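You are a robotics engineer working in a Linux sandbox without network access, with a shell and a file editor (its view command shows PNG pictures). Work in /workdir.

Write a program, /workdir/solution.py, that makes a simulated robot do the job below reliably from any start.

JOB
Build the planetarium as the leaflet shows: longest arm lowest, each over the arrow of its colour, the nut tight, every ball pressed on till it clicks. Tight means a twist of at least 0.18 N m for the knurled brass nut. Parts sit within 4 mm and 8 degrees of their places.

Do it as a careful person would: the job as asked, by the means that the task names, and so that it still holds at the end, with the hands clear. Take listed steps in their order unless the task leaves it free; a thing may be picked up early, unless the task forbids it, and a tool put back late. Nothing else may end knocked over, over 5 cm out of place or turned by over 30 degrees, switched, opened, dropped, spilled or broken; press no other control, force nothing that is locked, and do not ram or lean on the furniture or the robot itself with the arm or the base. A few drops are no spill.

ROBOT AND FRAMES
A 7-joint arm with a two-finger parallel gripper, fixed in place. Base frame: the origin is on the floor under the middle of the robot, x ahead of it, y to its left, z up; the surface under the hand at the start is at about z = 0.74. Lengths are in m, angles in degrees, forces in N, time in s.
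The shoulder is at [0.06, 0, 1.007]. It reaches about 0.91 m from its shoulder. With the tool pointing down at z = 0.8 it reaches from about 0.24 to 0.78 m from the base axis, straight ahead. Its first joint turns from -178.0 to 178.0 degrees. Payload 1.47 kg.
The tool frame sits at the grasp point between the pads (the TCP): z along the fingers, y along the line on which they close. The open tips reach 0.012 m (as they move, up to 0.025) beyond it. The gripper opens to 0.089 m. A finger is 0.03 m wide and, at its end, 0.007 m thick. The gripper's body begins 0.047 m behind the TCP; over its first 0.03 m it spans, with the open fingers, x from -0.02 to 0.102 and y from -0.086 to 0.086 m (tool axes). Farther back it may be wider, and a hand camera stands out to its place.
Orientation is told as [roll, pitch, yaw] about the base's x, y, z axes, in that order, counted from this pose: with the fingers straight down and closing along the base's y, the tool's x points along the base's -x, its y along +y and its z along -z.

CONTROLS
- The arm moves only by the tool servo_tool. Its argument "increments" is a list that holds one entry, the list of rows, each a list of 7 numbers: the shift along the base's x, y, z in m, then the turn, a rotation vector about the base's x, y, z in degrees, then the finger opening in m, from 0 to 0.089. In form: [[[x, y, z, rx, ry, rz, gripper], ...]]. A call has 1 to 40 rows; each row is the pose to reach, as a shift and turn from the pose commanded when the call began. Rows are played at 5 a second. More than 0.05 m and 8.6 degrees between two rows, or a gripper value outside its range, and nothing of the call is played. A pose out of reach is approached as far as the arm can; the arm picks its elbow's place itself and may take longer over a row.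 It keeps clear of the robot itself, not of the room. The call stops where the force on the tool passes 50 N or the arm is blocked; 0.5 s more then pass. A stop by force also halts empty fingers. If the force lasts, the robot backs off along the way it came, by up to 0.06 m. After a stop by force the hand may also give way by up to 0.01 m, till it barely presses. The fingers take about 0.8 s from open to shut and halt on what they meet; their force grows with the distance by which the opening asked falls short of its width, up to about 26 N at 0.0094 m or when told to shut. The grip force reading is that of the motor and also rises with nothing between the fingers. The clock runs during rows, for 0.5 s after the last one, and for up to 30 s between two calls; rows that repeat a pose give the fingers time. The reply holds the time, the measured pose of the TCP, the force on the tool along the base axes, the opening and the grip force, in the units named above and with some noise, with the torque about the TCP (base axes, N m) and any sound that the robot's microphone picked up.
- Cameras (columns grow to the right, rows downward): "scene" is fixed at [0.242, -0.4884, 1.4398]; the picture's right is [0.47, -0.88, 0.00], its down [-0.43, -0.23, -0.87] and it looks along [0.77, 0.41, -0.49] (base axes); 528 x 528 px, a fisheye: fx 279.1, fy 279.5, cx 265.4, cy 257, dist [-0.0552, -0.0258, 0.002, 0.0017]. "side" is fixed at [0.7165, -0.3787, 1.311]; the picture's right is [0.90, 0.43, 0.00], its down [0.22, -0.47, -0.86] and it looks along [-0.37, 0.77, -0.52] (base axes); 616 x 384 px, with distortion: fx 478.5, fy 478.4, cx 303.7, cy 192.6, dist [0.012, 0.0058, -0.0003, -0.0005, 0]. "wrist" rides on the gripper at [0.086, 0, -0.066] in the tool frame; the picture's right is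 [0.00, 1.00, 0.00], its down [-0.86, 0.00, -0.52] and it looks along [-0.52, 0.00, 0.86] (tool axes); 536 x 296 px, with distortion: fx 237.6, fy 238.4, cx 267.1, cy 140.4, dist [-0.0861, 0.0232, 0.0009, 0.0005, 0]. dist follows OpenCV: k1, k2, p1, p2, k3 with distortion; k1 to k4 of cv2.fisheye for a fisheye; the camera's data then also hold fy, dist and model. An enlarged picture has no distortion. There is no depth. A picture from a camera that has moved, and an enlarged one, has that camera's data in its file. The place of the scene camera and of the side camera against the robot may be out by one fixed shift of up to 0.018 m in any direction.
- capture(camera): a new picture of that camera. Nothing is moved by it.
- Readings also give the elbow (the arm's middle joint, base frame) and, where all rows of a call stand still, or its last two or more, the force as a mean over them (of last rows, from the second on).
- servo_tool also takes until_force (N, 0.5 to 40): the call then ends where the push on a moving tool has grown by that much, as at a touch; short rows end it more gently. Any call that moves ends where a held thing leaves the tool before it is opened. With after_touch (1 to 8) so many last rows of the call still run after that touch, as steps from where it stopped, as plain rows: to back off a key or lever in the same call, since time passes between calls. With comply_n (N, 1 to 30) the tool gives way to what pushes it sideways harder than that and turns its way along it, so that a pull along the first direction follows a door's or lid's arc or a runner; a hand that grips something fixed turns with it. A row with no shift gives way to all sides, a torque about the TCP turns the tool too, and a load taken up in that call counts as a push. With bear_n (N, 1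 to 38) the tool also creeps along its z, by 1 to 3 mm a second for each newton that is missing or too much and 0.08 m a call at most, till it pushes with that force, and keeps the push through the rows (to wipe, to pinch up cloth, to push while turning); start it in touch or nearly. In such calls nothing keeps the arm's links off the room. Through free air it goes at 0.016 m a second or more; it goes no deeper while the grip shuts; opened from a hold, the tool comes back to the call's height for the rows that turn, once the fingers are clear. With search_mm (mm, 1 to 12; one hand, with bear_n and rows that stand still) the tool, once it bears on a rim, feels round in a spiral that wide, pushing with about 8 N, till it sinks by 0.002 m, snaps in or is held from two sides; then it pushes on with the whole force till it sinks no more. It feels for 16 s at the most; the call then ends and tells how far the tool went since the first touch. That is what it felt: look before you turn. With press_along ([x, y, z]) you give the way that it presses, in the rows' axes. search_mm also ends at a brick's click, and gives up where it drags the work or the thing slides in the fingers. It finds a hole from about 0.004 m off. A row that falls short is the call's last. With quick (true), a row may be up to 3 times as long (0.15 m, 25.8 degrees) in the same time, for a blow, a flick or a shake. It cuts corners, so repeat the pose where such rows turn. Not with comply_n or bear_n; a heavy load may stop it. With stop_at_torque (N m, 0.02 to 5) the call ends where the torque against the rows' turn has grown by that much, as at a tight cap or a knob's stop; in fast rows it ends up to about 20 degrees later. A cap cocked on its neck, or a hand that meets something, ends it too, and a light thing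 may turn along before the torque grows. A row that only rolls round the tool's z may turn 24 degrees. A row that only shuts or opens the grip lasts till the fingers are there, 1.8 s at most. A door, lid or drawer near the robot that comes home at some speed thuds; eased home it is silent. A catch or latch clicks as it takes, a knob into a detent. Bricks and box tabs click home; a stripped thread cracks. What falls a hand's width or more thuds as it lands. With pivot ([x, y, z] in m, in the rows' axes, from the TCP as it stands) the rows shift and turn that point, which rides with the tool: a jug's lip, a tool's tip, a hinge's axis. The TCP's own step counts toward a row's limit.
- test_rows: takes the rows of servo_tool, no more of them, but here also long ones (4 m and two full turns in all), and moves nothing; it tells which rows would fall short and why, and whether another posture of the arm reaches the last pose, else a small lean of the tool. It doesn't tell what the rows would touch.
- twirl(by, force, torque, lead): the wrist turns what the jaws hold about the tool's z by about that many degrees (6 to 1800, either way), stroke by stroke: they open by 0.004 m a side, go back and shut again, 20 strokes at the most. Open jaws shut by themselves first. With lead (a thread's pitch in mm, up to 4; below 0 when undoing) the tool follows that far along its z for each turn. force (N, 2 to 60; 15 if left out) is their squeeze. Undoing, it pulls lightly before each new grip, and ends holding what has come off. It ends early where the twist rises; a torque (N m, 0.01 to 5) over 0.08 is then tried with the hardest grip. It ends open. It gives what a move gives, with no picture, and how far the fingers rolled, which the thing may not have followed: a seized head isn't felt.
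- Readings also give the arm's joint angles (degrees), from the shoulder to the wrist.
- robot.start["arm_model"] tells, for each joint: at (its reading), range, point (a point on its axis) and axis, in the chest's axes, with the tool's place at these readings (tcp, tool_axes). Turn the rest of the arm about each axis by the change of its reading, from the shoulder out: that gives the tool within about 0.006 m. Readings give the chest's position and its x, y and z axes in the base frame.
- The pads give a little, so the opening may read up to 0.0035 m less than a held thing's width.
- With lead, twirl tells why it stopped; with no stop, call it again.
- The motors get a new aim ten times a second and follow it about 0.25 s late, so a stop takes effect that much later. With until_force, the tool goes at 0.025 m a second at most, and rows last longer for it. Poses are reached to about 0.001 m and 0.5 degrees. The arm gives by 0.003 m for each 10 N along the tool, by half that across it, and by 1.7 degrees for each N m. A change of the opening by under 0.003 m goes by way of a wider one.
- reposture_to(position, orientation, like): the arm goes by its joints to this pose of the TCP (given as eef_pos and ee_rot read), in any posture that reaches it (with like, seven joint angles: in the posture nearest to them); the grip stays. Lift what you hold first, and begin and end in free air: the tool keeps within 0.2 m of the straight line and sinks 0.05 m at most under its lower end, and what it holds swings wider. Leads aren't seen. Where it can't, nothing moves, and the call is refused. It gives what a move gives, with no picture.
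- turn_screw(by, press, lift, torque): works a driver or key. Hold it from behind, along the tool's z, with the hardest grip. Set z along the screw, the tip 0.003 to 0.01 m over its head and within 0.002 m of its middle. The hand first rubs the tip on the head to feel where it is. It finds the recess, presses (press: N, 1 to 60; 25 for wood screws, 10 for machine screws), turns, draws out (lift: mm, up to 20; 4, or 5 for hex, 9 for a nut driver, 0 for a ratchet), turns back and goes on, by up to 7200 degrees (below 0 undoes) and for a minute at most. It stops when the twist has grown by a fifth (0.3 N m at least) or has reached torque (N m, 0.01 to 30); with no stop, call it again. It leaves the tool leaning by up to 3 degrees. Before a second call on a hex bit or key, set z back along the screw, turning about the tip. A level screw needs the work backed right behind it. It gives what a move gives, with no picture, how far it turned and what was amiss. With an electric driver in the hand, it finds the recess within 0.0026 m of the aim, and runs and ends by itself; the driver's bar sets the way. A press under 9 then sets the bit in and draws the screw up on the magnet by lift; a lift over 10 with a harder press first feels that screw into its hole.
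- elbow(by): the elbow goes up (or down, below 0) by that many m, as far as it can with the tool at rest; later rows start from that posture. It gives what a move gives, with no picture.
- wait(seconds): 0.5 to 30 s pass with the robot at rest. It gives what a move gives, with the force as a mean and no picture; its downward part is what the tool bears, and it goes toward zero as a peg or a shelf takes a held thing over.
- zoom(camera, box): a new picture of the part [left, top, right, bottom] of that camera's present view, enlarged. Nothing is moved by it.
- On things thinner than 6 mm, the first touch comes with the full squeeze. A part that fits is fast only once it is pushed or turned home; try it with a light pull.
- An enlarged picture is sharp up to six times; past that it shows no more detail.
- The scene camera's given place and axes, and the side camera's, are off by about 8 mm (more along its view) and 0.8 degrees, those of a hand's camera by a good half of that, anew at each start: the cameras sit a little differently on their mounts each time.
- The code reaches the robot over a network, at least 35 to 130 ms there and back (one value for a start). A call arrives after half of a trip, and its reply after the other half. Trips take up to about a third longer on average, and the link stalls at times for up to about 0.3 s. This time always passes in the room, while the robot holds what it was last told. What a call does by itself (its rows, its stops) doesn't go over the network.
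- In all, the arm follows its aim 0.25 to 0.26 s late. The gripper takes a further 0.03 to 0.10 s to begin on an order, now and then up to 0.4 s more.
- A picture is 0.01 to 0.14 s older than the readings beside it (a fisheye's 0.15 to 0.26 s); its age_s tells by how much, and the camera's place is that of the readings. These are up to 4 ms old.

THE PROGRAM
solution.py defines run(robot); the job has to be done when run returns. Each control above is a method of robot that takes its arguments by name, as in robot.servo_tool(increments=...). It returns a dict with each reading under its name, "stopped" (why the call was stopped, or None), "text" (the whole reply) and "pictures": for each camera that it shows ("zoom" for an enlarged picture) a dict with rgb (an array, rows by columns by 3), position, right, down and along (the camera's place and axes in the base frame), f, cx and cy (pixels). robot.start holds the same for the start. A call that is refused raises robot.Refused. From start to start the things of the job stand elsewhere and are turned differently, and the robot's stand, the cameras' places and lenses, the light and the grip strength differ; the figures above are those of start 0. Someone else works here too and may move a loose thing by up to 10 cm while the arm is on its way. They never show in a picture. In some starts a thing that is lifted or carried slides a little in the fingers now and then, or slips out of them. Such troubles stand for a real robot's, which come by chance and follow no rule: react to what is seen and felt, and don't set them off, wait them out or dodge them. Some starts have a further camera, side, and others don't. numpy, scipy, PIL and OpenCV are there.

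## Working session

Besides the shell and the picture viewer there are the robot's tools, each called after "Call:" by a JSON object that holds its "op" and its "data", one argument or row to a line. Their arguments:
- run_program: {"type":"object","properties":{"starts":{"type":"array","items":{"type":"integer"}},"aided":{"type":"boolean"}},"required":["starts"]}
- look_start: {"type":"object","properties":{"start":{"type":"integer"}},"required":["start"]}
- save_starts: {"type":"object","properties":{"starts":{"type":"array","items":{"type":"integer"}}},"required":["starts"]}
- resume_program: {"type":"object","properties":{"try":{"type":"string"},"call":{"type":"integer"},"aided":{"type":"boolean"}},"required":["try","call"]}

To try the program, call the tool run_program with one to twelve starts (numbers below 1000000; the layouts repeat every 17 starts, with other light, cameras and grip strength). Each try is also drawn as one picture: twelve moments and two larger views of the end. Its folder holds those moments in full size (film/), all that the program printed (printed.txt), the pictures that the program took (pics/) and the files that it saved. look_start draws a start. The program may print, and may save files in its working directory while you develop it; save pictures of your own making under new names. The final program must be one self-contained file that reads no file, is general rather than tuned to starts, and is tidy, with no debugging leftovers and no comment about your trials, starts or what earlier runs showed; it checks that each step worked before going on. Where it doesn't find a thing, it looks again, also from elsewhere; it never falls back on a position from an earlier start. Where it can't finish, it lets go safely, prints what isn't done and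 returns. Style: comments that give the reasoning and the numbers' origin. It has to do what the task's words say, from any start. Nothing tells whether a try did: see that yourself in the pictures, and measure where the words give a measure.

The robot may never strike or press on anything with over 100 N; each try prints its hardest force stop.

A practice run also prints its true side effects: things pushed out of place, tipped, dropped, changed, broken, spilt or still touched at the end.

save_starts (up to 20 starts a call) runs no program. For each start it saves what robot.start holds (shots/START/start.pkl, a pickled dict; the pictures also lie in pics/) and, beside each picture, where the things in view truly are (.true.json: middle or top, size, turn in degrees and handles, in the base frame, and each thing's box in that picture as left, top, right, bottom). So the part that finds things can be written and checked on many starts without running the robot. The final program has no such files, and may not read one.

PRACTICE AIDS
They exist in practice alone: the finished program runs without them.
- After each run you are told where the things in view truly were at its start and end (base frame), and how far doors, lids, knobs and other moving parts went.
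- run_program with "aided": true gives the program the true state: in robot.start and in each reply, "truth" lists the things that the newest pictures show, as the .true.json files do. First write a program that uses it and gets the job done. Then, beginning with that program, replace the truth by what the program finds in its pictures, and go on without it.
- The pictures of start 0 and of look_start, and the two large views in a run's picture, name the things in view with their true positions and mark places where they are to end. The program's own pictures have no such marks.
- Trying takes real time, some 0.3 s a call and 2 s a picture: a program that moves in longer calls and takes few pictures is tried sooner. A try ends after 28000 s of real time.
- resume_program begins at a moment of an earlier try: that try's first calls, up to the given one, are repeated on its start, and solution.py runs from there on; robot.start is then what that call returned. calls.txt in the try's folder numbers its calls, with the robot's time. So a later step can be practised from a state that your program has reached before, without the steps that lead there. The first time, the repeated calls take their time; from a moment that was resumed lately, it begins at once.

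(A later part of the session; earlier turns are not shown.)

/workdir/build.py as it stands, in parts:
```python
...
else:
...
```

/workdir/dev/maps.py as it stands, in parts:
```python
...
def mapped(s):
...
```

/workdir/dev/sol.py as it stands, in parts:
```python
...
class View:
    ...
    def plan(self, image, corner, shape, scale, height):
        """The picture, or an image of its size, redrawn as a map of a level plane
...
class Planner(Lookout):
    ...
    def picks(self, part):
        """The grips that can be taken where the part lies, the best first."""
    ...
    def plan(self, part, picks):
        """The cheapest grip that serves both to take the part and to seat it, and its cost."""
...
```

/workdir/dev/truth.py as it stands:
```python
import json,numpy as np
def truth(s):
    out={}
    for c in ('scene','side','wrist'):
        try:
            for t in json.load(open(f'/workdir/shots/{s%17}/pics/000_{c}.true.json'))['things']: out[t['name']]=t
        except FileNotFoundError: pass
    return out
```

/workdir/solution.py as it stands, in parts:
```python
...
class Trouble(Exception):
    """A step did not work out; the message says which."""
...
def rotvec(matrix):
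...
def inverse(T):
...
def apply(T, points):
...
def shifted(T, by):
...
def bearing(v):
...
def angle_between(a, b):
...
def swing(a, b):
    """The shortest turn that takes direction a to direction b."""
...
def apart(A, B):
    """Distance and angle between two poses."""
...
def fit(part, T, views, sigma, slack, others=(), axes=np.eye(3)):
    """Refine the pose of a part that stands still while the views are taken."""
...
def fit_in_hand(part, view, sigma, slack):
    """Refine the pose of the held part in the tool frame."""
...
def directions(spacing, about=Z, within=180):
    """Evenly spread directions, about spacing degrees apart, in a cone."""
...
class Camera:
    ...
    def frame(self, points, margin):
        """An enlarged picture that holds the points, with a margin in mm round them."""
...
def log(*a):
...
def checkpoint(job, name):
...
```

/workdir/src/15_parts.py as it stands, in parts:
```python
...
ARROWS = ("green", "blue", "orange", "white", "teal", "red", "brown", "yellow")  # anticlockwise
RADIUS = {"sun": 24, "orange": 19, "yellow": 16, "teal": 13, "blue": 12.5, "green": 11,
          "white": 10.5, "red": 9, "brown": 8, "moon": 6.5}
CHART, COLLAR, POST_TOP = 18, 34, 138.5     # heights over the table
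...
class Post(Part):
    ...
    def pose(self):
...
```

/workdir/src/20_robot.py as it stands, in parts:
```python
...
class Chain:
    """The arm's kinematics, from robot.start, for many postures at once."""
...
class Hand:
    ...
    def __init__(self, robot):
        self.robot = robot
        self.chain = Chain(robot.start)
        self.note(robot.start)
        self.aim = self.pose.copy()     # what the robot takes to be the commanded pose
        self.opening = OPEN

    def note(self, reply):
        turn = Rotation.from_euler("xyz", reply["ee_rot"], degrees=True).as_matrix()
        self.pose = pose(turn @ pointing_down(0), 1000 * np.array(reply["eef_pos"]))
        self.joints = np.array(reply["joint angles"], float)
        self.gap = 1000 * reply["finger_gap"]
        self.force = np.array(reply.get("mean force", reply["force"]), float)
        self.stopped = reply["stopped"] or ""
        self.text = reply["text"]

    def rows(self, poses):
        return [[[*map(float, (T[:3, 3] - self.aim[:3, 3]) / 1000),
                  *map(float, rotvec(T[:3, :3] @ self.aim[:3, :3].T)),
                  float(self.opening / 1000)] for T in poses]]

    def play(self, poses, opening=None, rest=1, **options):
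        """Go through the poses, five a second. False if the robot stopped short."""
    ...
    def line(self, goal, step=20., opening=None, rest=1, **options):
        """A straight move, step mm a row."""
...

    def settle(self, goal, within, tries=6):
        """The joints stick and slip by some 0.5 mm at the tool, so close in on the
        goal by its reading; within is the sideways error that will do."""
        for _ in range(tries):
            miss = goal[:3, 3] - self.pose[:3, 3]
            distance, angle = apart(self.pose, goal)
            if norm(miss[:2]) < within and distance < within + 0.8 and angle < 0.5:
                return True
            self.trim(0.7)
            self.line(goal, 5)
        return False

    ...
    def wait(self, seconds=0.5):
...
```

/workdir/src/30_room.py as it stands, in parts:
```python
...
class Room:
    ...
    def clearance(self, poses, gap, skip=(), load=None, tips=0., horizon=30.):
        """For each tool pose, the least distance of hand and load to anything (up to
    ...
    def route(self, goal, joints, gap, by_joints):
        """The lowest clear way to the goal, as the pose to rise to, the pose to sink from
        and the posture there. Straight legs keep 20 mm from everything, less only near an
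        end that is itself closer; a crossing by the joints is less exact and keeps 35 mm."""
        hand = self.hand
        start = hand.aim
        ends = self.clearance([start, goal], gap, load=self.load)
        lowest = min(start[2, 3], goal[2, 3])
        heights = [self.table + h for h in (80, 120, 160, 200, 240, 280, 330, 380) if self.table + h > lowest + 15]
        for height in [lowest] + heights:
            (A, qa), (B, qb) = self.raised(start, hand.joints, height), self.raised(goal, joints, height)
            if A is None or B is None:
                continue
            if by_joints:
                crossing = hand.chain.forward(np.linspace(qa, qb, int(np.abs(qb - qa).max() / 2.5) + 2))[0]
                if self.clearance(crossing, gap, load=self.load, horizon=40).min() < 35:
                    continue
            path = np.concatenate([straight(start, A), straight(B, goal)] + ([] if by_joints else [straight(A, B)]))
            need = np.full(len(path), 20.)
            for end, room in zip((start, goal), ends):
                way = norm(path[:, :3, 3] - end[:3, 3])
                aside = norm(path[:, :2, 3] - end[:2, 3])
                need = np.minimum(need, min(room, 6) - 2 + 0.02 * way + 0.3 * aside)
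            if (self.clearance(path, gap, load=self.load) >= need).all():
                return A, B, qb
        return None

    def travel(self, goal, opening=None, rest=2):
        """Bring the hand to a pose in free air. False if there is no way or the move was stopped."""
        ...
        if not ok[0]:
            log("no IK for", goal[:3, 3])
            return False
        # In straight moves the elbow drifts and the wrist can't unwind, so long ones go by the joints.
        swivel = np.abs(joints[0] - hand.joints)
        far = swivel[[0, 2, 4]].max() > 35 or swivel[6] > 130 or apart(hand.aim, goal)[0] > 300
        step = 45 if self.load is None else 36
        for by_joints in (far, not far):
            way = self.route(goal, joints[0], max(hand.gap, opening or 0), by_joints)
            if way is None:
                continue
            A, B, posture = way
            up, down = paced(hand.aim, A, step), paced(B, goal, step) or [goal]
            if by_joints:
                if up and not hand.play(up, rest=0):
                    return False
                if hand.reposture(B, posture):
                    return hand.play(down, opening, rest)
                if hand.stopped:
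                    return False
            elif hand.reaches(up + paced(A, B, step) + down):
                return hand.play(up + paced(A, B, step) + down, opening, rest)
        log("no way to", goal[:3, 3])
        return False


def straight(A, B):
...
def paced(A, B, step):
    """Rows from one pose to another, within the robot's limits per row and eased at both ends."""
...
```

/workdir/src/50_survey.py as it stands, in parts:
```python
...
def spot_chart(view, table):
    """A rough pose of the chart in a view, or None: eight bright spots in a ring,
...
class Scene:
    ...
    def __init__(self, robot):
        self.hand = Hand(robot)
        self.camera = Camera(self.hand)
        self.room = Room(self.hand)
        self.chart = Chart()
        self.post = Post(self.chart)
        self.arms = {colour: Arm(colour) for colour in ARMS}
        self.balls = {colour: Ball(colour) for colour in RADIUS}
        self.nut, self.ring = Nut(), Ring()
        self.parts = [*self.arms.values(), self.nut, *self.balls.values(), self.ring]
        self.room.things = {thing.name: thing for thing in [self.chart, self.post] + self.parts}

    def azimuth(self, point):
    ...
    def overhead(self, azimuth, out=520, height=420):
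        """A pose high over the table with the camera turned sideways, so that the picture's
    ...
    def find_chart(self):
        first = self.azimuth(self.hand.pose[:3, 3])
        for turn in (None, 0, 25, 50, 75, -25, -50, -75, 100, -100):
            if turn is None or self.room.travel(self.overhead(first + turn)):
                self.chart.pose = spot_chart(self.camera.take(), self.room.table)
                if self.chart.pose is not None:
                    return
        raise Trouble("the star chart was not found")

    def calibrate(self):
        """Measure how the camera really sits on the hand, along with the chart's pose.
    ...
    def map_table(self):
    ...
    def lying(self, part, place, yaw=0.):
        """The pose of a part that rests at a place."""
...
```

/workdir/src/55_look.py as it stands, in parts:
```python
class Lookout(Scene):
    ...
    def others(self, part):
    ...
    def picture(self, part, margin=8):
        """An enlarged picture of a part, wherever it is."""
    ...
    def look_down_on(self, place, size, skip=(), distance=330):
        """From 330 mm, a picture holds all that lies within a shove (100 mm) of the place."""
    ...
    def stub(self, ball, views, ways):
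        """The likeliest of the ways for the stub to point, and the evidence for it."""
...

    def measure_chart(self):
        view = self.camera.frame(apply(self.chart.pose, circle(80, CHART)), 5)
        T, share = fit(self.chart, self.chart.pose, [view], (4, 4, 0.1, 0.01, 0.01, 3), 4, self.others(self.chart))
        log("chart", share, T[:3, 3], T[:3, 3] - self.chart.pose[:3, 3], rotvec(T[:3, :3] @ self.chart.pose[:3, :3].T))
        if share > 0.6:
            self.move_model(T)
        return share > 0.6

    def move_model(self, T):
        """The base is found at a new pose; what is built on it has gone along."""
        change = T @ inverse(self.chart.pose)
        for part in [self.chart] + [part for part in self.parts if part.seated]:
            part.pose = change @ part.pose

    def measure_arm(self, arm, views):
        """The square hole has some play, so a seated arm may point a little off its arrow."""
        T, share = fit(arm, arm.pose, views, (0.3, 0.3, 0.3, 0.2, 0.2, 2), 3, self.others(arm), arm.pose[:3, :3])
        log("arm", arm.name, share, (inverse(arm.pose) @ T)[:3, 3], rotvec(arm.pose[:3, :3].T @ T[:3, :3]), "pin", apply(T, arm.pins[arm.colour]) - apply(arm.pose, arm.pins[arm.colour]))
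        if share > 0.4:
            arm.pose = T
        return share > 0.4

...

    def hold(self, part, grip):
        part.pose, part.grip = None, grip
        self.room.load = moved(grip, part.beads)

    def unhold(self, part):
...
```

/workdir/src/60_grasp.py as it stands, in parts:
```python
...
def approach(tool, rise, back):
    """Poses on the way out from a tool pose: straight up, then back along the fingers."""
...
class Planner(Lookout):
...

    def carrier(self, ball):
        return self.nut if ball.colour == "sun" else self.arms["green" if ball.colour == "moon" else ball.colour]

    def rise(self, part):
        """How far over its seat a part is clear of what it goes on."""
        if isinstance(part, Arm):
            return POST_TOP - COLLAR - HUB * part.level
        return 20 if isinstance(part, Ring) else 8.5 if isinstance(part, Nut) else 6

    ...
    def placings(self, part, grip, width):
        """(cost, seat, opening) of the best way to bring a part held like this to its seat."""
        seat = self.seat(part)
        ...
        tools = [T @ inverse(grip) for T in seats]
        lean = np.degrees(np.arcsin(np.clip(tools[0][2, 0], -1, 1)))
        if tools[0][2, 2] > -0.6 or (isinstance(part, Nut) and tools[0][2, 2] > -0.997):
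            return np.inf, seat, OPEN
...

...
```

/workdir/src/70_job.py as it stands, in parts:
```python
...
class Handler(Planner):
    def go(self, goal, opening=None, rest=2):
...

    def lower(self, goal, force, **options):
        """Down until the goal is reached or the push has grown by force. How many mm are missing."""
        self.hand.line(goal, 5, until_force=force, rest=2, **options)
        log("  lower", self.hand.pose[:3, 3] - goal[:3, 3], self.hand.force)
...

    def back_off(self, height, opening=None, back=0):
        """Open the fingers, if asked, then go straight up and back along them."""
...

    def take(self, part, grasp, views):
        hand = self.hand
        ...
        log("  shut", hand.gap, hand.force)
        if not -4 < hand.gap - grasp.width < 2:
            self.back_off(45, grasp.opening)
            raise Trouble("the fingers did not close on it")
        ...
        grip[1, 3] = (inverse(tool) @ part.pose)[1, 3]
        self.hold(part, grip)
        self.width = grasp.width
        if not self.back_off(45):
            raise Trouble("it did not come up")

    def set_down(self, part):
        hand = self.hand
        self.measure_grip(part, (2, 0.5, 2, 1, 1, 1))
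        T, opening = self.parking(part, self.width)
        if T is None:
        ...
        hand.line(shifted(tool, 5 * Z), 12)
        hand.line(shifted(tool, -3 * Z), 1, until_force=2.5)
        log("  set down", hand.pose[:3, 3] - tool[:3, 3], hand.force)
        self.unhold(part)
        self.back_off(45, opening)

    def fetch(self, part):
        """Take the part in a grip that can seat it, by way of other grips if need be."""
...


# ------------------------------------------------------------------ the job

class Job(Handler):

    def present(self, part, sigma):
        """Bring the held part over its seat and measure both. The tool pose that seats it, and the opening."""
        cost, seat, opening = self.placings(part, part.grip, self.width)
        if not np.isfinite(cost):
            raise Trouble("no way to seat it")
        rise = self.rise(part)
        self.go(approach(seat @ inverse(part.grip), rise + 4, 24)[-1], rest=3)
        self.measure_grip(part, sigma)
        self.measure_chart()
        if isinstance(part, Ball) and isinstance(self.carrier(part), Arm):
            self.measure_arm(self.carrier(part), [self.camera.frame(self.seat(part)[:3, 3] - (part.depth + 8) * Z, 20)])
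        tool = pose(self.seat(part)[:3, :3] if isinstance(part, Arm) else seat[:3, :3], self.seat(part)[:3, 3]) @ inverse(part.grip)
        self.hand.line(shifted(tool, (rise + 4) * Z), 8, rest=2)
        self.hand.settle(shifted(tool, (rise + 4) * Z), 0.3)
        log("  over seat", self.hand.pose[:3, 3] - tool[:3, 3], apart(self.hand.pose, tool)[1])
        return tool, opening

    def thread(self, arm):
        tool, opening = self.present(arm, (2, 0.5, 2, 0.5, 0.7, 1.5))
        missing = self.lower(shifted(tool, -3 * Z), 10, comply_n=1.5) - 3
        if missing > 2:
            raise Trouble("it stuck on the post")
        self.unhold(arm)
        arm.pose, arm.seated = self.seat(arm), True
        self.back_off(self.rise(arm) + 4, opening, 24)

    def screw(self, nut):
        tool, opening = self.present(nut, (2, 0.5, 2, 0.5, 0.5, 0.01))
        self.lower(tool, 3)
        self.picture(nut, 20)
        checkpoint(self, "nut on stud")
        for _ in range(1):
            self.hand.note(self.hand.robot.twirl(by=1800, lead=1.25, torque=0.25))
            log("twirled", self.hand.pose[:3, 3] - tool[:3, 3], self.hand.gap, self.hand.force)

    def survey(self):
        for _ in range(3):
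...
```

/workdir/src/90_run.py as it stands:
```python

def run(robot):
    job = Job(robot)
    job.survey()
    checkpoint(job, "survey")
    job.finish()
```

```bash
cd /workdir; grep -v -e ' cand ' -e '^\[302' -e reposture -e parking -e 'at grasp' -e 'shut' runs/017_start18/out.txt | sed -n '18,200p' | sed 's/; the commanded pose.*//; s/  */ /g' | cut -c1-260
```

```text
[341 530s] over seat [ 0.05 0.01 11.72] 0.21
[342 531s] <servo_tool> stopped in row 3: the force on the tool changed by as much as was asked
[342 531s] lower [0.55 0.51 8.72] [ 0.7 0.5 -0.4]
[343 593s] <twirl> fingers rolled: 1070.0 strokes: 7
[345 593s] chart 0.99 [407.8 288.72 740.17] [-0.16 -0.32 0. ] [ 0. -0. -0.04]
[345 593s] twirled [0.05 0.31 5.12] 43.8 [-0.16 0.09 -0.12] nut 4.05 0.87 
[346 653s] <twirl> fingers rolled: 900.0 strokes: 6
[348 653s] chart 0.99 [407.44 288.41 740.16] [-0.37 -0.32 -0.01] [ 0. -0. -0.02]
[348 653s] twirled [-0.05 -0.79 2.72] 43.8 [-0.06 0. -0.07] nut 0.73 0.9 
[349 687s] <twirl> fingers rolled: 233.0 strokes: 4 stopped: the twist at the wrist rose to the torque asked for
[351 687s] chart 1.0 [407.47 288.62 740.17] [0.03 0.22 0. ] [-0. -0. 0.32]
[351 687s] twirled [ 0.15 -0.39 2.32] 43.8 [-0.04 -0.01 0.05] nut 0.33 0.96 the twist at the wrist rose to the torque asked for
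[352 689s] <servo_tool> stopped in row 5: the held thing left the tool
[356 691s] arm blue arm 0.46 [0.06 0.12 0.04] [ 0.1 0. -0.29] pin [-0.26 0.75 0.03]
[357 691s] arm teal arm 0.37 [ 0.22 -0.28 0.14] [-0.16 0.06 -1.91] pin [-2.01 -3.93 0.01]
[358 691s] arm yellow arm 0.59 [-0.11 0.43 0.02] [-0.11 -0.01 -0.14] pin [-0.24 -0.18 0.03]
[359 691s] arm orange arm 0.83 [0.05 0.15 0.03] [ 0.01 0. -0.38] pin [-0.5 0.23 0.03]
[360 691s] arm red arm 0.29 [-0.14 -0.18 -0. ] [ 0.05 -0.02 -2.83] pin [ 0.89 -4.39 0.03]
[361 691s] arm green arm 0.39 [0.02 0.57 0.04] [0.05 0.09 0.53] pin [-0.67 -0.99 -0.06]
[362 691s] arm white arm 0.63 [ 0.04 -0.49 0.08] [-0. -0. -3.46] pin [-3.76 -0.94 0.08]
[363 691s] arm brown arm 0.78 [-0.24 -0.25 0.02] [ 0.02 -0.01 -2.45] pin [ 1.59 -1.24 0.02]
[366 696s] review []
[367 696s] confirm sun 1.0 [465.27 120.19 767.47] [0.19 0.28 1.49] [-0. -0. -0.]
[370 700s] orient sun 0.96 spare -0.77 tilt 50.97 90.5 evidence 1.7
[370 700s] plan sun True 0.25 0.25 48 62.0 [ 0. 0. 12.92] lean -20.0
[373 709s] confirm sun 0.98 [465.2 119.74 767.38] [ 0.01 -0.35 0.48] [-0. -0. -0.]
[373 709s] confirm sun 0.84 [465.19 120.04 766.99] [-0.01 0.3 -0.39] [-0. -0.01 -0. ]
[376 714s] lower [ 0.35 0.02 -0.13] [ 0.22 -0.12 0.15]
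[381 721s] stub in hand 2.4 3.95
[381 721s] grip sun 0.92 [-0.36 0.12 12.49] [ 0.02 0.03 -0.03] [-0.82 -0.59 0. ] 44.4
[382 721s] chart 0.98 [406.25 286.07 740.16] [-1.22 -2.55 -0. ] [ 0. -0. -1.48]
[389 730s] over seat [-0.1 -0.29 10.08] 0.25
[392 733s] step 6.0 [0.1 0.01 7.18] [-0.22 0.26 -0.46]
[393 734s] step 5.0 [ 0. -0.09 6.18] [-0.09 -0.02 -0.45]
[394 736s] step 4.0 [0. 0.01 4.88] [ 0.04 0.06 -0.49]
[396 737s] step 3.0 [-0.3 -0.99 3.48] [ 0.38 0.2 -0.33]
[397 738s] step 2.0 [-0.2 -0.89 2.08] [ 0.26 0.09 -0.44]
[398 740s] step 1.0 [-0.2 0.01 1.28] [ 0.38 -1.1 -0.26]
[399 741s] step 0.0 [-0.1 0.01 0.88] [ 0.34 -0.86 0.98]
[400 743s] <servo_tool> heard: snap
[400 743s] step -1.0 [ 0.4 -0.39 -0.22] [ 1.34 -0.25 1.12]
[401 744s] step -2.0 [ 0.4 -0.39 -0.22] [ 0.35 -0.91 2.62]
[402 746s] step -3.0 [ 0.4 -0.39 -0.22] [-0.02 -1.16 4.89]
[403 747s] step -4.0 [ 0.4 -0.39 -0.22] [ 0.97 -1.32 6.06]
[404 748s] step -5.0 [ 0.4 -0.39 -0.22] [ 0.21 -1.65 8.11]
[405 750s] step -6.0 [ 0.4 -0.29 -0.22] [-1.3 -3.36 12.36]
[406 751s] step -7.0 [ 0.5 -0.29 -0.22] [-2.91 -3.73 12.87]
[407 753s] step -8.0 [ 0.5 -0.29 -0.32] [-3.77 -4.08 14.55]
[411 757s] chart 1.0 [406.66 286.03 740.15] [ 0.4 -0.05 -0.01] [ 0. -0. -0.02]
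[415 761s] review []
[416 761s] confirm red planet 0.94 [681.15 140.67 757. ] [ 0.5 -0.33 0.39] [-0. -0. -0.]
[419 765s] orient red planet 0.91 spare -0.19 tilt 1.19 0.57 evidence 6.85
[419 765s] plan red planet True 3.36 1.56 18 32.0 [ 5. 0. 18.27] lean -20.0
[422 777s] confirm red planet 0.99 [680.93 140.63 757.44] [-0.07 0.2 -0.04] [ 0.02 -0.01 0. ]
[422 777s] confirm red planet 0.94 [680.91 140.55 757.47] [-0.02 -0.08 0.03] [ 0.03 -0. -0. ]
[424 781s] lower [-0.41 -0.56 0.65] [-0.42 -0.14 -0.12]
[432 795s] stub in hand 0.86 8.49
[432 795s] grip red planet 0.99 [ 3.72 0.41 19.34] [-0.51 0.03 0.48] [ 0.7 -0.35 -0. ] 16.9
[433 795s] chart 0.99 [406.75 286.2 740.16] [0.09 0.17 0. ] [-0. -0. -0.06]
[434 795s] arm red arm 0.94 [ 0.25 -0.04 -0.11] [0.1 0.1 1.06] pin [-0.01 1.5 -0.27]
[441 803s] over seat [-0.68 -0.7 9.66] 0.26
[444 806s] step 6.0 [-0.38 -0.6 5.36] [ 0.15 0.06 -0.16]
[445 808s] step 5.0 [-0.38 -0.6 5.36] [-0.02 -0.04 0. ]
[446 809s] step 4.0 [-0.28 0.2 4.66] [ 0.18 -1.08 0.73]
[448 811s] step 3.0 [-0.28 -0. 4.26] [ 0.06 -1.58 2.11]
[449 812s] step 2.0 [-0.18 0.1 3.66] [-0.04 -2.01 3.36]
[450 814s] step 1.0 [-0.18 -0.5 0.86] [-0.35 -1.71 1.27]
[451 815s] step 0.0 [-0.08 -0.3 0.56] [-0.53 -2.8 1.01]
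[452 816s] <servo_tool> heard: snap
[452 816s] step -1.0 [-0.18 -1. -0.64] [-1.24 -2.52 2.53]
[453 818s] step -2.0 [-0.08 -1. -0.64] [-1.58 -3.51 4.16]
[454 819s] step -3.0 [-0.08 -0.9 -0.64] [-1.95 -3.51 3.77]
[455 821s] step -4.0 [-0.08 -0.8 -0.64] [-2.54 -4.05 5.79]
[456 822s] step -5.0 [-0.08 -0.9 -0.64] [-2.22 -3.25 6.52]
[457 823s] step -6.0 [-0.08 -0.8 -0.64] [-3.13 -3.63 8.76]
[458 825s] step -7.0 [ 0.02 -0.7 -0.74] [-3.72 -4.07 10.24]
[459 826s] step -8.0 [ 0.02 -0.5 -1.14] [-3.96 -4.03 11.2 ]
[463 830s] chart 0.99 [406.92 286.04 740.17] [ 0.17 -0.15 0.01] [-0. 0. 0.11]
[468 837s] review []
[469 837s] confirm green planet 0.87 [766.62 -0.04 753.41] [0.18 0.15 0.88] [-0. 0. -0.]
[472 842s] orient green planet 0.95 spare -0.56 tilt 1.72 -145.6 evidence 6.3
[472 842s] plan green planet True 1.32 0.43 22 36.0 [ 0. 0. 17.98] lean -20.0
[475 852s] confirm green planet 0.95 [766.25 0.88 752.78] [-0.1 0.92 -0.65] [0.01 0. 0. ]
[475 852s] confirm green planet 0.92 [766.29 0.1 753.41] [ 0.04 -0.78 0.63] [ 0.04 0. -0. ]
[477 856s] lower [-0.29 0.35 -0.1 ] [ 0.27 -0.26 0.26]
[483 867s] stub in hand 1.71 8.03
[483 867s] grip green planet 0.98 [-0.66 0.39 18.44] [-0.48 0.06 0.41] [ 0.44 -0.94 -0. ] 20.3
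[484 867s] chart 1.0 [406.87 286.13 740.16] [-0.05 0.08 -0.01] [0. 0. 0.01]
[485 867s] arm green arm 0.97 [-0.46 -0.24 -0.2 ] [-0.02 0.06 0.23] pin [ 0.32 -0.27 -0.27]
[487 870s] over seat [ 0.02 -0.03 9.7 ] 0.35
[490 873s] step 6.0 [-0.28 -0.03 7. ] [ 0.21 0.25 -0.22]
[491 875s] step 5.0 [0.02 0.07 5.5 ] [ 0.01 0. -0.17]
[492 876s] step 4.0 [0.42 0.57 4.4 ] [ 0.01 -0.19 -0.07]
[494 878s] step 3.0 [0.42 0.27 3.9 ] [-0.14 -0.51 2.05]
[495 879s] step 2.0 [ 0.22 -0.03 3.3 ] [-0.41 -1.41 2.63]
[496 880s] step 1.0 [0.12 0.17 0.9 ] [-0.42 -2.63 0.77]
[497 882s] step 0.0 [0.12 0.27 0.7 ] [-0.47 -2.63 0.53]
[498 883s] <servo_tool> heard: snap
[498 883s] step -1.0 [ 0.02 -0.53 -0.9 ] [-0.43 -1.39 1.66]
[499 885s] step -2.0 [ 0.02 -0.43 -0.9 ] [-0.67 -3.49 2.6 ]
[500 886s] step -3.0 [ 0.02 -0.33 -0.9 ] [-1.94 -4.43 4.76]
[501 888s] step -4.0 [ 0.02 -0.23 -0.9 ] [-2.41 -4.82 7.16]
[502 889s] step -5.0 [ 0.02 -0.23 -0.9 ] [-2.09 -3.74 8.39]
[503 890s] step -6.0 [ 0.12 -0.13 -0.9 ] [-2.66 -4.1 10.34]
[504 892s] step -7.0 [ 0.12 -0.03 -1.1 ] [-3.35 -4.52 11.84]
[505 893s] step -8.0 [ 0.32 0.57 -1.9 ] [-2.96 -4.62 12.62]
[509 897s] chart 1.0 [406.86 286.45 740.15] [-0.01 0.32 -0.01] [ 0. 0. -0.13]
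[514 902s] review []
[515 902s] confirm blue planet 0.99 [635.83 82.53 761.99] [ 0.3 -0.52 1.41] [ 0. -0. 0.]
[518 906s] orient blue planet 1.0 spare -0.19 tilt 0.89 10.46 evidence 4.95
[518 906s] plan blue planet True 1.35 0.98 25.0 39.0 [ 0. 0. 15.74] lean -20.0
[521 913s] confirm blue planet 0.97 [635.35 82.03 760.99] [-0.26 -0.38 -0.47] [ 0.01 -0.01 -0. ]
[521 913s] confirm blue planet 0.98 [635.68 82.37 761.49] [0.33 0.33 0.5 ] [0.01 0.01 0. ]
[524 918s] lower [-0.15 1.24 0.22] [-0.21 0.04 -0.22]
[531 930s] stub in hand 3.49 7.55
[531 930s] grip blue planet 0.97 [-0.32 0.43 16.49] [-0.52 0.08 0.4 ] [-0.88 -2.35 0. ] 23.8
[532 930s] chart 0.99 [406.92 286.55 740.16] [0.07 0.1 0.01] [-0. -0. 0.11]
[533 930s] arm blue arm 0.92 [-0.02 -0.07 0.08] [-0.18 -0.13 0.32] pin [ 0.49 -0.98 0.41]
[539 937s] over seat [ 0.04 -0.29 9.89] 0.04
[542 940s] step 6.0 [ 0.14 -0.09 5.49] [-0.3 0.35 0.09]
[543 941s] step 5.0 [-0.06 -0.09 4.59] [0.15 0.17 0. ]
[544 942s] step 4.0 [0.14 0.01 3.49] [ 0.42 -0.11 -0.05]
[546 944s] step 3.0 [ 0.44 -0.09 2.49] [ 0.53 -0.09 0.46]
[547 946s] step 2.0 [ 0.44 -0.09 2.59] [ 0.23 -0.03 -0.04]
[548 947s] step 1.0 [0.54 0.31 1.29] [-0.05 -0.01 -0.04]
[549 948s] step 0.0 [0.64 0.21 0.79] [ 0.31 -0.43 0.84]
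[550 950s] <servo_tool> heard: snap
[550 950s] step -1.0 [ 0.84 -0.09 -0.21] [ 2.32 -0.51 2.08]
[551 951s] step -2.0 [ 0.74 -0.09 -0.21] [ 3.69 -0.62 2.14]
[552 953s] step -3.0 [ 0.64 0.01 -0.21] [ 3.01 -2.01 4.73]
[553 954s] step -4.0 [ 0.84 0.11 -0.21] [ 0.37 -2.87 7.33]
[554 955s] step -5.0 [ 0.64 0.21 -0.31] [ 2.11 -4.09 9.14]
[555 957s] step -6.0 [ 0.54 0.31 -0.31] [ 1.8 -5.04 11.27]
[556 958s] step -7.0 [ 0.64 0.51 -0.41] [-1.1 -6.02 13.2 ]
[557 960s] step -8.0 [ 0.54 0.51 -0.51] [-1.37 -5.03 15.16]
[561 963s] chart 0.98 [406.74 285.89 740.16] [-0.18 -0.66 0. ] [-0. -0. -0.4]
[562 963s] end; real 1213.9
```

```bash
cd /workdir && python3 - <<'EOF'
p='src/70_job.py'; s=open(p).read()
s=s[:s.index("# ------------------------------------------------------------------ the job")]+'''# ------------------------------------------------------------------ the job

class Job(Handler):

    def survey(self):
        for _ in range(3):
            self.find_chart()
            if self.calibrate():
                return self.map_table()
        raise Trouble("the camera could not be measured on the star chart")

    def present(self, part):
        """Bring the held part just over its seat, measuring both on the way.
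        Returns the tool pose that seats it, and the opening that will let it go."""
        hand, rise = self.hand, self.rise(part) + 4
        for _ in range(3):
            cost, seat, opening = self.placings(part, part.grip, self.width)
            if not np.isfinite(cost):
                self.set_down(part)
                raise Trouble("it can't be seated in this grip")
            planned = seat @ inverse(part.grip)
            self.go(approach(planned, rise, 24)[-1], rest=3)
            if not self.measure_grip(part):
                raise Trouble("it is not seen in the hand")
            self.measure_model(part)
            now = self.seat(part)
            tool = (now if isinstance(part, Arm) else pose(seat[:3, :3], now[:3, 3])) @ inverse(part.grip)
            distance, angle = apart(tool, planned)
            # The way down was checked for the planned pose only.
            if distance < 7 and angle < (3 if isinstance(part, Nut) else 8):
                hand.line(shifted(tool, rise * Z), 8, rest=2)
                hand.settle(shifted(tool, rise * Z), 0.35)
                log("  over seat", hand.pose[:3, 3] - tool[:3, 3], apart(hand.pose, tool)[1])
                return tool, opening
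        raise Trouble("it does not keep still in the hand")

    def withdraw(self, part, tool):
        """Lift a part that did not go home off its post or pin again, yielding sideways."""
        top = shifted(self.hand.aim, (tool[2, 3] + self.rise(part) + 6 - self.hand.aim[2, 3]) * Z)
        self.hand.line(top, 5, comply_n=2)

    def leave(self, part, opening):
        """Let go of a part on its seat, draw back and see that it stayed there."""
        self.unhold(part)
        self.back_off(self.rise(part) + 4, opening, 24)
        if not self.check(part):
            raise Trouble("it did not stay in its place")

    def check(self, part):
        """Whether the part is seen in its place: well within the 4 mm and 8 degrees allowed."""
        self.measure_chart()
        seat = self.seat(part)
        part.pose, part.oriented = seat, True
        for attempt in range(2):
            if attempt:
                self.look_down_on(seat[:3, 3], part.top[0], [part.name, "post"], 230)
            sigma = (0.4, 0.4, 2, 1, 1, 2) if isinstance(part, Arm) else (1, 1, 2, 3, 3, 0.01)
            T, share = fit(part, seat, [self.picture(part)], sigma, 2.5, self.others(part), seat[:3, :3])
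            distance, angle = apart(T, seat)
            log("check", part.name, share, (inverse(seat) @ T)[:3, 3], rotvec(seat[:3, :3].T @ T[:3, :3]))
            if share > 0.5 and distance < 3 and angle < 6:
                part.pose, part.seated = T if isinstance(part, Arm) else seat, True
                return True
        return False

    def thread(self, arm):
        """The hole has 0.2 mm of play a side, so the hand lets the post guide it."""
        tool, opening = self.present(arm)
        if self.lower(shifted(tool, -4 * Z), 10, comply_n=1.5) > 4 + 1.5:
            self.withdraw(arm, tool)
            raise Trouble("it stuck on the post")
        self.leave(arm, opening)

    def screw(self, nut):
        """Set the nut on the stud and turn it till the twist is half as much again as is asked for.
        The stud stands 8.5 mm over the arms and takes some six turns; a call makes up to three."""
        hand = self.hand
        tool, _ = self.present(nut)
        if not 5 < self.lower(shifted(tool, 4 * Z), 3, step=1.5) + 4 < 10.5:
            self.withdraw(nut, tool)
            raise Trouble("it did not meet the stud")
        hold = (hand.pose - hand.pose @ nut.grip)[2, 3]
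        self.unhold(nut)
        for _ in range(8):
            hand.twirl(by=1080, lead=1.25, torque=0.27)
            tight = "torque" in hand.stopped
            self.measure_chart()
            seat = self.seat(nut)
            guess = shifted(seat, np.clip(hand.pose[2, 3] - hold - 0.5 - seat[2, 3], 0, 9) * Z)
            nut.pose, share = fit(nut, guess, [self.picture(nut, 20)], (0.3, 0.3, 3, 0.1, 0.1, 0.01), 3, self.others(nut))
            height = nut.pose[2, 3] - seat[2, 3]
            log("twirled", hand.pose[:3, 3] - tool[:3, 3], hand.gap, "nut", height, share)
            if share < 0.5:
                break
            if tight and height < 1.5:
                self.back_off(40)
                nut.pose, nut.seated = seat, True
                return
            if tight:       # it binds before it is down: ease it
                hand.twirl(by=-150, lead=-1.25)
            hand.line(pose(swing(hand.pose[:3, 2], -Z) @ hand.pose[:3, :3], seat[:3, 3] + (height + hold) * Z), 5)
        self.back_off(40, 44)
        raise Trouble("it did not screw down")

    def press(self, ball):
        """A ball snaps on at some 3 N. Rows of 1 mm keep the push from overshooting much."""
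        hand = self.hand
        tool, opening = self.present(ball)
        hand.heard = ""
        missing = self.lower(shifted(tool, -7 * Z), 8, step=1) - 7
        if not hand.heard_snap() and missing > 1.5:
            log("searching")
            hand.play([hand.aim] * 2, rest=0, bear_n=10, search_mm=3, press_along=[0, 0, -1])
            log("  searched", hand.pose[:3, 3] - tool[:3, 3], hand.force)
        if not hand.heard_snap() and hand.pose[2, 3] - tool[2, 3] < 3:
            self.lower(shifted(hand.aim, -9 * Z), 14, step=1)
        if not hand.heard_snap():
            self.withdraw(ball, tool)
            raise Trouble("it did not click")
        self.leave(ball, opening)

    def lay(self, ring):
        """The planet's round top centres the ring, which has 0.5 mm of play a side."""
        tool, opening = self.present(ring)
        if self.lower(shifted(tool, -1.5 * Z), 3, step=2, comply_n=1) > 1.5 + 5:
            self.withdraw(ring, tool)
            raise Trouble("it did not go over the planet")
        self.leave(ring, opening)

    def fit_on(self, part):
        """Fetch and seat a part. After any trouble, go on from what the fingers and the camera tell."""
        action = {Arm: self.thread, Nut: self.screw, Ball: self.press, Ring: self.lay}[type(part)]
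        for attempt in range(9):
            try:
                if part.grip is not None and attempt % 3 == 0:
                    self.set_down(part)
                if part.grip is None:
                    self.fetch(part)
                    checkpoint(self, "held " + part.name)
                action(part)
                checkpoint(self, part.name)
                return
            except (Trouble, self.hand.robot.Refused) as trouble:
                print(f"{part.name}: {trouble}")
                log("TROUBLE", part.name, trouble)
                self.feel(part)
                checkpoint(self, "trouble " + part.name)
        raise Trouble(f"the {part.name} could not be fitted")

    def finish(self):
        for part in self.parts:
            if not part.seated:
                self.fit_on(part)

    def stand_clear(self):
        """Put down whatever is held, and take the hand up and away from the model."""
        for part in self.parts:
            if part.grip is not None:
                try:
                    self.set_down(part)
                except (Trouble, self.hand.robot.Refused) as trouble:
                    print(f"{part.name}: still in the hand, as {trouble}")
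        self.room.travel(self.overhead(self.azimuth(self.hand.pose[:3, 3]), height=430))
'''
s=s.replace('''    def lower(self, goal, force, **options):
        """Down until the goal is reached or the push has grown by force. How many mm are missing."""
        self.hand.line(goal, 5, until_force=force, rest=2, **options)''','''    def lower(self, goal, force, step=5, **options):
        """Down until the goal is reached or the push has grown by force. How many mm are missing."""
        self.hand.line(goal, step, until_force=force, rest=2, **options)''')
s=s.replace('''        self.measure_grip(part, (2, 0.5, 2, 1, 1, 1))
''','''        self.measure_grip(part)
''')
s=s.replace('''        hand.line(shifted(tool, -3 * Z), 1, until_force=2.5)
        log("  set down", hand.pose[:3, 3] - tool[:3, 3], hand.force)
''','''        self.lower(shifted(tool, -3 * Z), 2.5, step=1)
''')
s=s.replace('''    def fetch(self, part):''','''    def feel(self, part):
        """If the fingers have lost the part, it is sought where it will have fallen."""
        self.hand.wait(1)
        if part.grip is not None and abs(self.hand.gap - self.width + 1.5) > 4:
            self.unhold(part)
            part.pose, part.merit = self.lying(part, part.pose[:3, 3], bearing(part.pose[:3, 0])), 0.

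    def fetch(self, part):''')
open(p,'w').write(s)

p='src/55_look.py'; s=open(p).read()
old=s[s.index("    def measure_arm(self"):s.index("    def hold(self")]
new='''    def measure_model(self, part):
        """Measure where the seat for a part is now. The base slides easily and may have been
        moved, and the square hole's play lets an arm point up to 2 degrees off its arrow."""
        if not self.measure_chart():
            self.find_chart()
            self.measure_chart(10)
            raise Trouble("the base had moved")
        if isinstance(part, Ball) and part.colour != "sun":
            arm = self.carrier(part)
            view = self.camera.frame(apply(arm.pose, arm.pins[part.colour] - 8 * Z), 20)
            T, share = fit(arm, arm.pose, [view], (0.3, 0.3, 0.3, 0.2, 0.2, 2), 5, self.others(arm), arm.pose[:3, :3])
            log("arm", arm.name, share, (inverse(arm.pose) @ T)[:3, 3], rotvec(arm.pose[:3, :3].T @ T[:3, :3]), "pin", apply(T, arm.pins[arm.colour]) - apply(arm.pose, arm.pins[arm.colour]))
            if share > 0.5:
                arm.pose = T

    def carrier(self, ball):
        return self.nut if ball.colour == "sun" else self.arms["green" if ball.colour == "moon" else ball.colour]

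    def measure_grip(self, part):
        """Measure how the part sits in the fingers; False if it is not seen there."""
        view, grip = self.picture(part), part.grip
        sigma = (2, 0.5, 2, 0.5, 0.7, 1.5 * isinstance(part, Arm) + 0.01)
        if isinstance(part, Ball):
            part.oriented, sigma = False, (2, 0.5, 2, 3, 3, 0.01)
            part.grip = fit_in_hand(part, view, sigma, 4)[0]
            before = -(view.tool @ part.grip)[:3, 2]
            way, evidence = self.stub(part, [view], directions(np.degrees(0.25 / part.depth), before, 30))
            log("stub in hand", angle_between(way, before), evidence)
            if evidence > 6:
                part.grip[:3, :3] = swing(-part.grip[:3, 2], way @ view.tool[:3, :3]) @ part.grip[:3, :3]
            part.oriented = True
        G, share = fit_in_hand(part, view, sigma, 3)
        log("grip", part.name, share, G[:3, 3], G[:3, 3] - grip[:3, 3], rotvec(G[:3, :3] @ grip[:3, :3].T), self.hand.gap)
        self.hold(part, G if share > 0.5 else grip)
        return share > 0.5

'''
s=s.replace(old,new)
s=s.replace('''    def measure_chart(self):''','''    def measure_chart(self, slack=4):''').replace("(4, 4, 0.1, 0.01, 0.01, 3), 4, self.others(self.chart))","(4, 4, 0.1, 0.01, 0.01, 3), slack, self.others(self.chart))")
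old=s[s.index("    def move_model(self"):s.index("    def measure_model")]
s=s.replace(old,'')
open(p,'w').write(s)

p='src/60_grasp.py'; s=open(p).read()
old=s[s.index("    def carrier(self"):s.index("    def rise(self")]
s=s.replace(old,'')
s=s.replace('''        if tools[0][2, 2] > -0.6 or (isinstance(part, Nut) and tools[0][2, 2] > -0.997):''','''        # The nut is turned about the tool's axis, so it has to sit on that axis.
        if tools[0][2, 2] > -0.6 or (isinstance(part, Nut) and (tools[0][2, 2] > -0.997 or abs(grip[0, 3]) > 2)):''')
open(p,'w').write(s)

p='src/50_survey.py'; s=open(p).read()
s=s.replace('''        self.parts = [*self.arms.values(), self.nut, *self.balls.values(), self.ring]''','''        self.parts = [*self.arms.values(), self.nut, *self.balls.values(), self.ring]      # in the leaflet's order''')
s=s.replace('''                self.chart.pose = spot_chart(self.camera.take(), self.room.table)
                if self.chart.pose is not None:
                    return
        raise Trouble("the star chart was not found")
''','''                T = spot_chart(self.camera.take(), self.room.table)
                if T is not None:
                    return self.move_model(T)
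        raise Trouble("the star chart was not found")

    def move_model(self, T):
        """The base is found at a new pose; what is built on it has gone along."""
        for part in self.parts:
            if part.seated:
                part.pose = T @ inverse(self.chart.pose) @ part.pose
        self.chart.pose = T
''')
open(p,'w').write(s)

p='src/15_parts.py'; s=open(p).read()
s=s.replace('''RADIUS = {"sun": 24, "orange": 19, "yellow": 16, "teal": 13, "blue": 12.5, "green": 11,
          "white": 10.5, "red": 9, "brown": 8, "moon": 6.5}''','''RADIUS = {"sun": 24, "red": 9, "green": 11, "white": 10.5, "brown": 8, "moon": 6.5,     # in the leaflet's order
          "blue": 12.5, "teal": 13, "yellow": 16, "orange": 19}''')
open(p,'w').write(s)

p='src/20_robot.py'; s=open(p).read()
s=s.replace('''        self.chain = Chain(robot.start)
        self.note''','''        self.chain = Chain(robot.start)
        self.heard = ""
        self.note''')
s=s.replace('''        self.text = reply["text"]
''','''        self.text = reply["text"]
        self.heard += self.text.partition("heard:")[2].partition("\\n")[0]

    def heard_snap(self):
        return "snap" in self.heard or "click" in self.heard
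''')
s=s.replace('''    def settle(self''','''    def twirl(self, **how):
        self.note(self.robot.twirl(**how))
        self.aim, self.opening = self.pose.copy(), self.gap

    def settle(self''')
open(p,'w').write(s)

p='src/30_room.py'; s=open(p).read()
s=s.replace('''        ends = self.clearance([start, goal], gap, load=self.load)
''','''        ends = [self.clearance(T, g, load=self.load)[0] for T, g in ((start, hand.gap), (goal, gap))]
''')
s=s.replace('''            path = np.concatenate([straight(start, A), straight(B, goal)] + ([] if by_joints else [straight(A, B)]))
''','''            up, on = straight(start, A), straight(B, goal) + ([] if by_joints else straight(A, B))
            path = np.array(up + on)
''')
s=s.replace('''            if (self.clearance(path, gap, load=self.load) >= need).all():
''','''            # The fingers take their new opening only once the hand is up.
            if (np.concatenate([self.clearance(up, hand.gap, load=self.load),
                                self.clearance(on, max(gap, hand.gap), load=self.load)]) >= need).all():
''')
s=s.replace('''self.clearance(crossing, gap, load=self.load, horizon=40)''','''self.clearance(crossing, hand.gap, load=self.load, horizon=40)''')
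s=s.replace('''self.route(goal, joints[0], max(hand.gap, opening or 0), by_joints)''','''self.route(goal, joints[0], opening or hand.gap, by_joints)''')
s=s.replace('''                return hand.play(up + paced(A, B, step) + down, opening, rest)
''','''                if up and opening not in (None, hand.opening):
                    return hand.play(up, rest=0) and hand.play(paced(A, B, step) + down, opening, rest)
                return hand.play(up + paced(A, B, step) + down, opening, rest)
''')
open(p,'w').write(s)
open('src/90_run.py','w').write('''

def run(robot):
    job = Job(robot)
    try:
        job.survey()
        checkpoint(job, "survey")
        job.finish()
    except (Trouble, robot.Refused) as trouble:
        print(f"Stopped, as {trouble}. Not fitted:", ", ".join(part.name for part in job.parts if not part.seated))
    else:
        print("The planetarium is built.")
    job.stand_clear()
''')
EOF
grep -n "self.parts = " dev/*.py | head -3; python3 build.py && python3 -m pyflakes solution.py 2>/dev/null | head
```

```text
dev/sol.py:1153:        self.parts = [*self.arms.values(), self.nut, *self.balls.values(), self.ring]
```

```bash
cd /workdir && python3 - <<'EOF'
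p='src/70_job.py'; s=open(p).read()
s=s.replace('''        if not -4 < hand.gap - grasp.width < 2:
''','''        self.width = grasp.width
        if not self.holding():
''')
s=s.replace('''        self.hold(part, grip)
        self.width = grasp.width
''','''        self.hold(part, grip)
''')
s=s.replace("abs(self.hand.gap - self.width + 1.5) > 4:","not self.holding():")
s=s.replace('''    def take(self''','''    def holding(self):
        """The pads give by up to 3.5 mm; empty fingers close by 10 mm or more."""
        return -6 < self.hand.gap - self.width < 2.5

    def take(self''')
s=s.replace('''            if share > 0.5 and distance < 3 and angle < 6:''','''            if share > (0.25 if attempt else 0.5) and distance < 3 and angle < 6:''')
open(p,'w').write(s)
EOF
python3 build.py && cd dev && /usr/bin/time -v python3 det.py 17 2>&1 | grep -e Maxim -e 17; free -m | head -2; df -h /workdir | tail -1; du -sh ../runs; python3 -c "import cv2;print(cv2.getNumThreads())"
```

```text
               total        used        free      shared  buff/cache   available
Mem:            3987         275        3810          13          50        3711
/dev/vda        252G  2.5G   79G   4% /
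1022M	../runs
2
```

```bash
cd /workdir/dev && python3 - <<'EOF'
from maps import *
import sol,resource,time
sol.log=lambda *a:None
m=lambda:resource.getrusage(0).ru_maxrss//1024
print(m()); t=time.process_time(); sc=mapped(17); print(m(),time.process_time()-t)
import cProfile,pstats
p=sc.balls['green']
for a in sc.arms.values(): a.pose,a.seated=sc.seat(a),True
pr=cProfile.Profile(); pr.enable(); t=time.process_time(); sc.plan(p,sc.picks(p)); pr.disable(); print(m(),time.process_time()-t)
pstats.Stats(pr).sort_stats('tottime').print_stats(6)
EOF
```

```text
78
203 24.635132683
203 2.824711194999999
         510865 function calls in 2.878 seconds

   Ordered by: internal time
   List reduced from 166 to 6 due to restriction <6>

   ncalls  tottime  percall  cumtime  percall filename:lineno(function)
      454    0.496    0.001    1.596    0.004 /workdir/dev/sol.py:537(clearance)
    15987    0.374    0.000    0.374    0.000 {method 'reduce' of 'numpy.ufunc' objects}
    18547    0.254    0.000    0.264    0.000 /workdir/dev/sol.py:41(apply)
      280    0.160    0.001    0.245    0.001 /workdir/dev/sol.py:351(forward)
     1534    0.133    0.000    0.354    0.000 /workdir/dev/sol.py:528(ground)
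```

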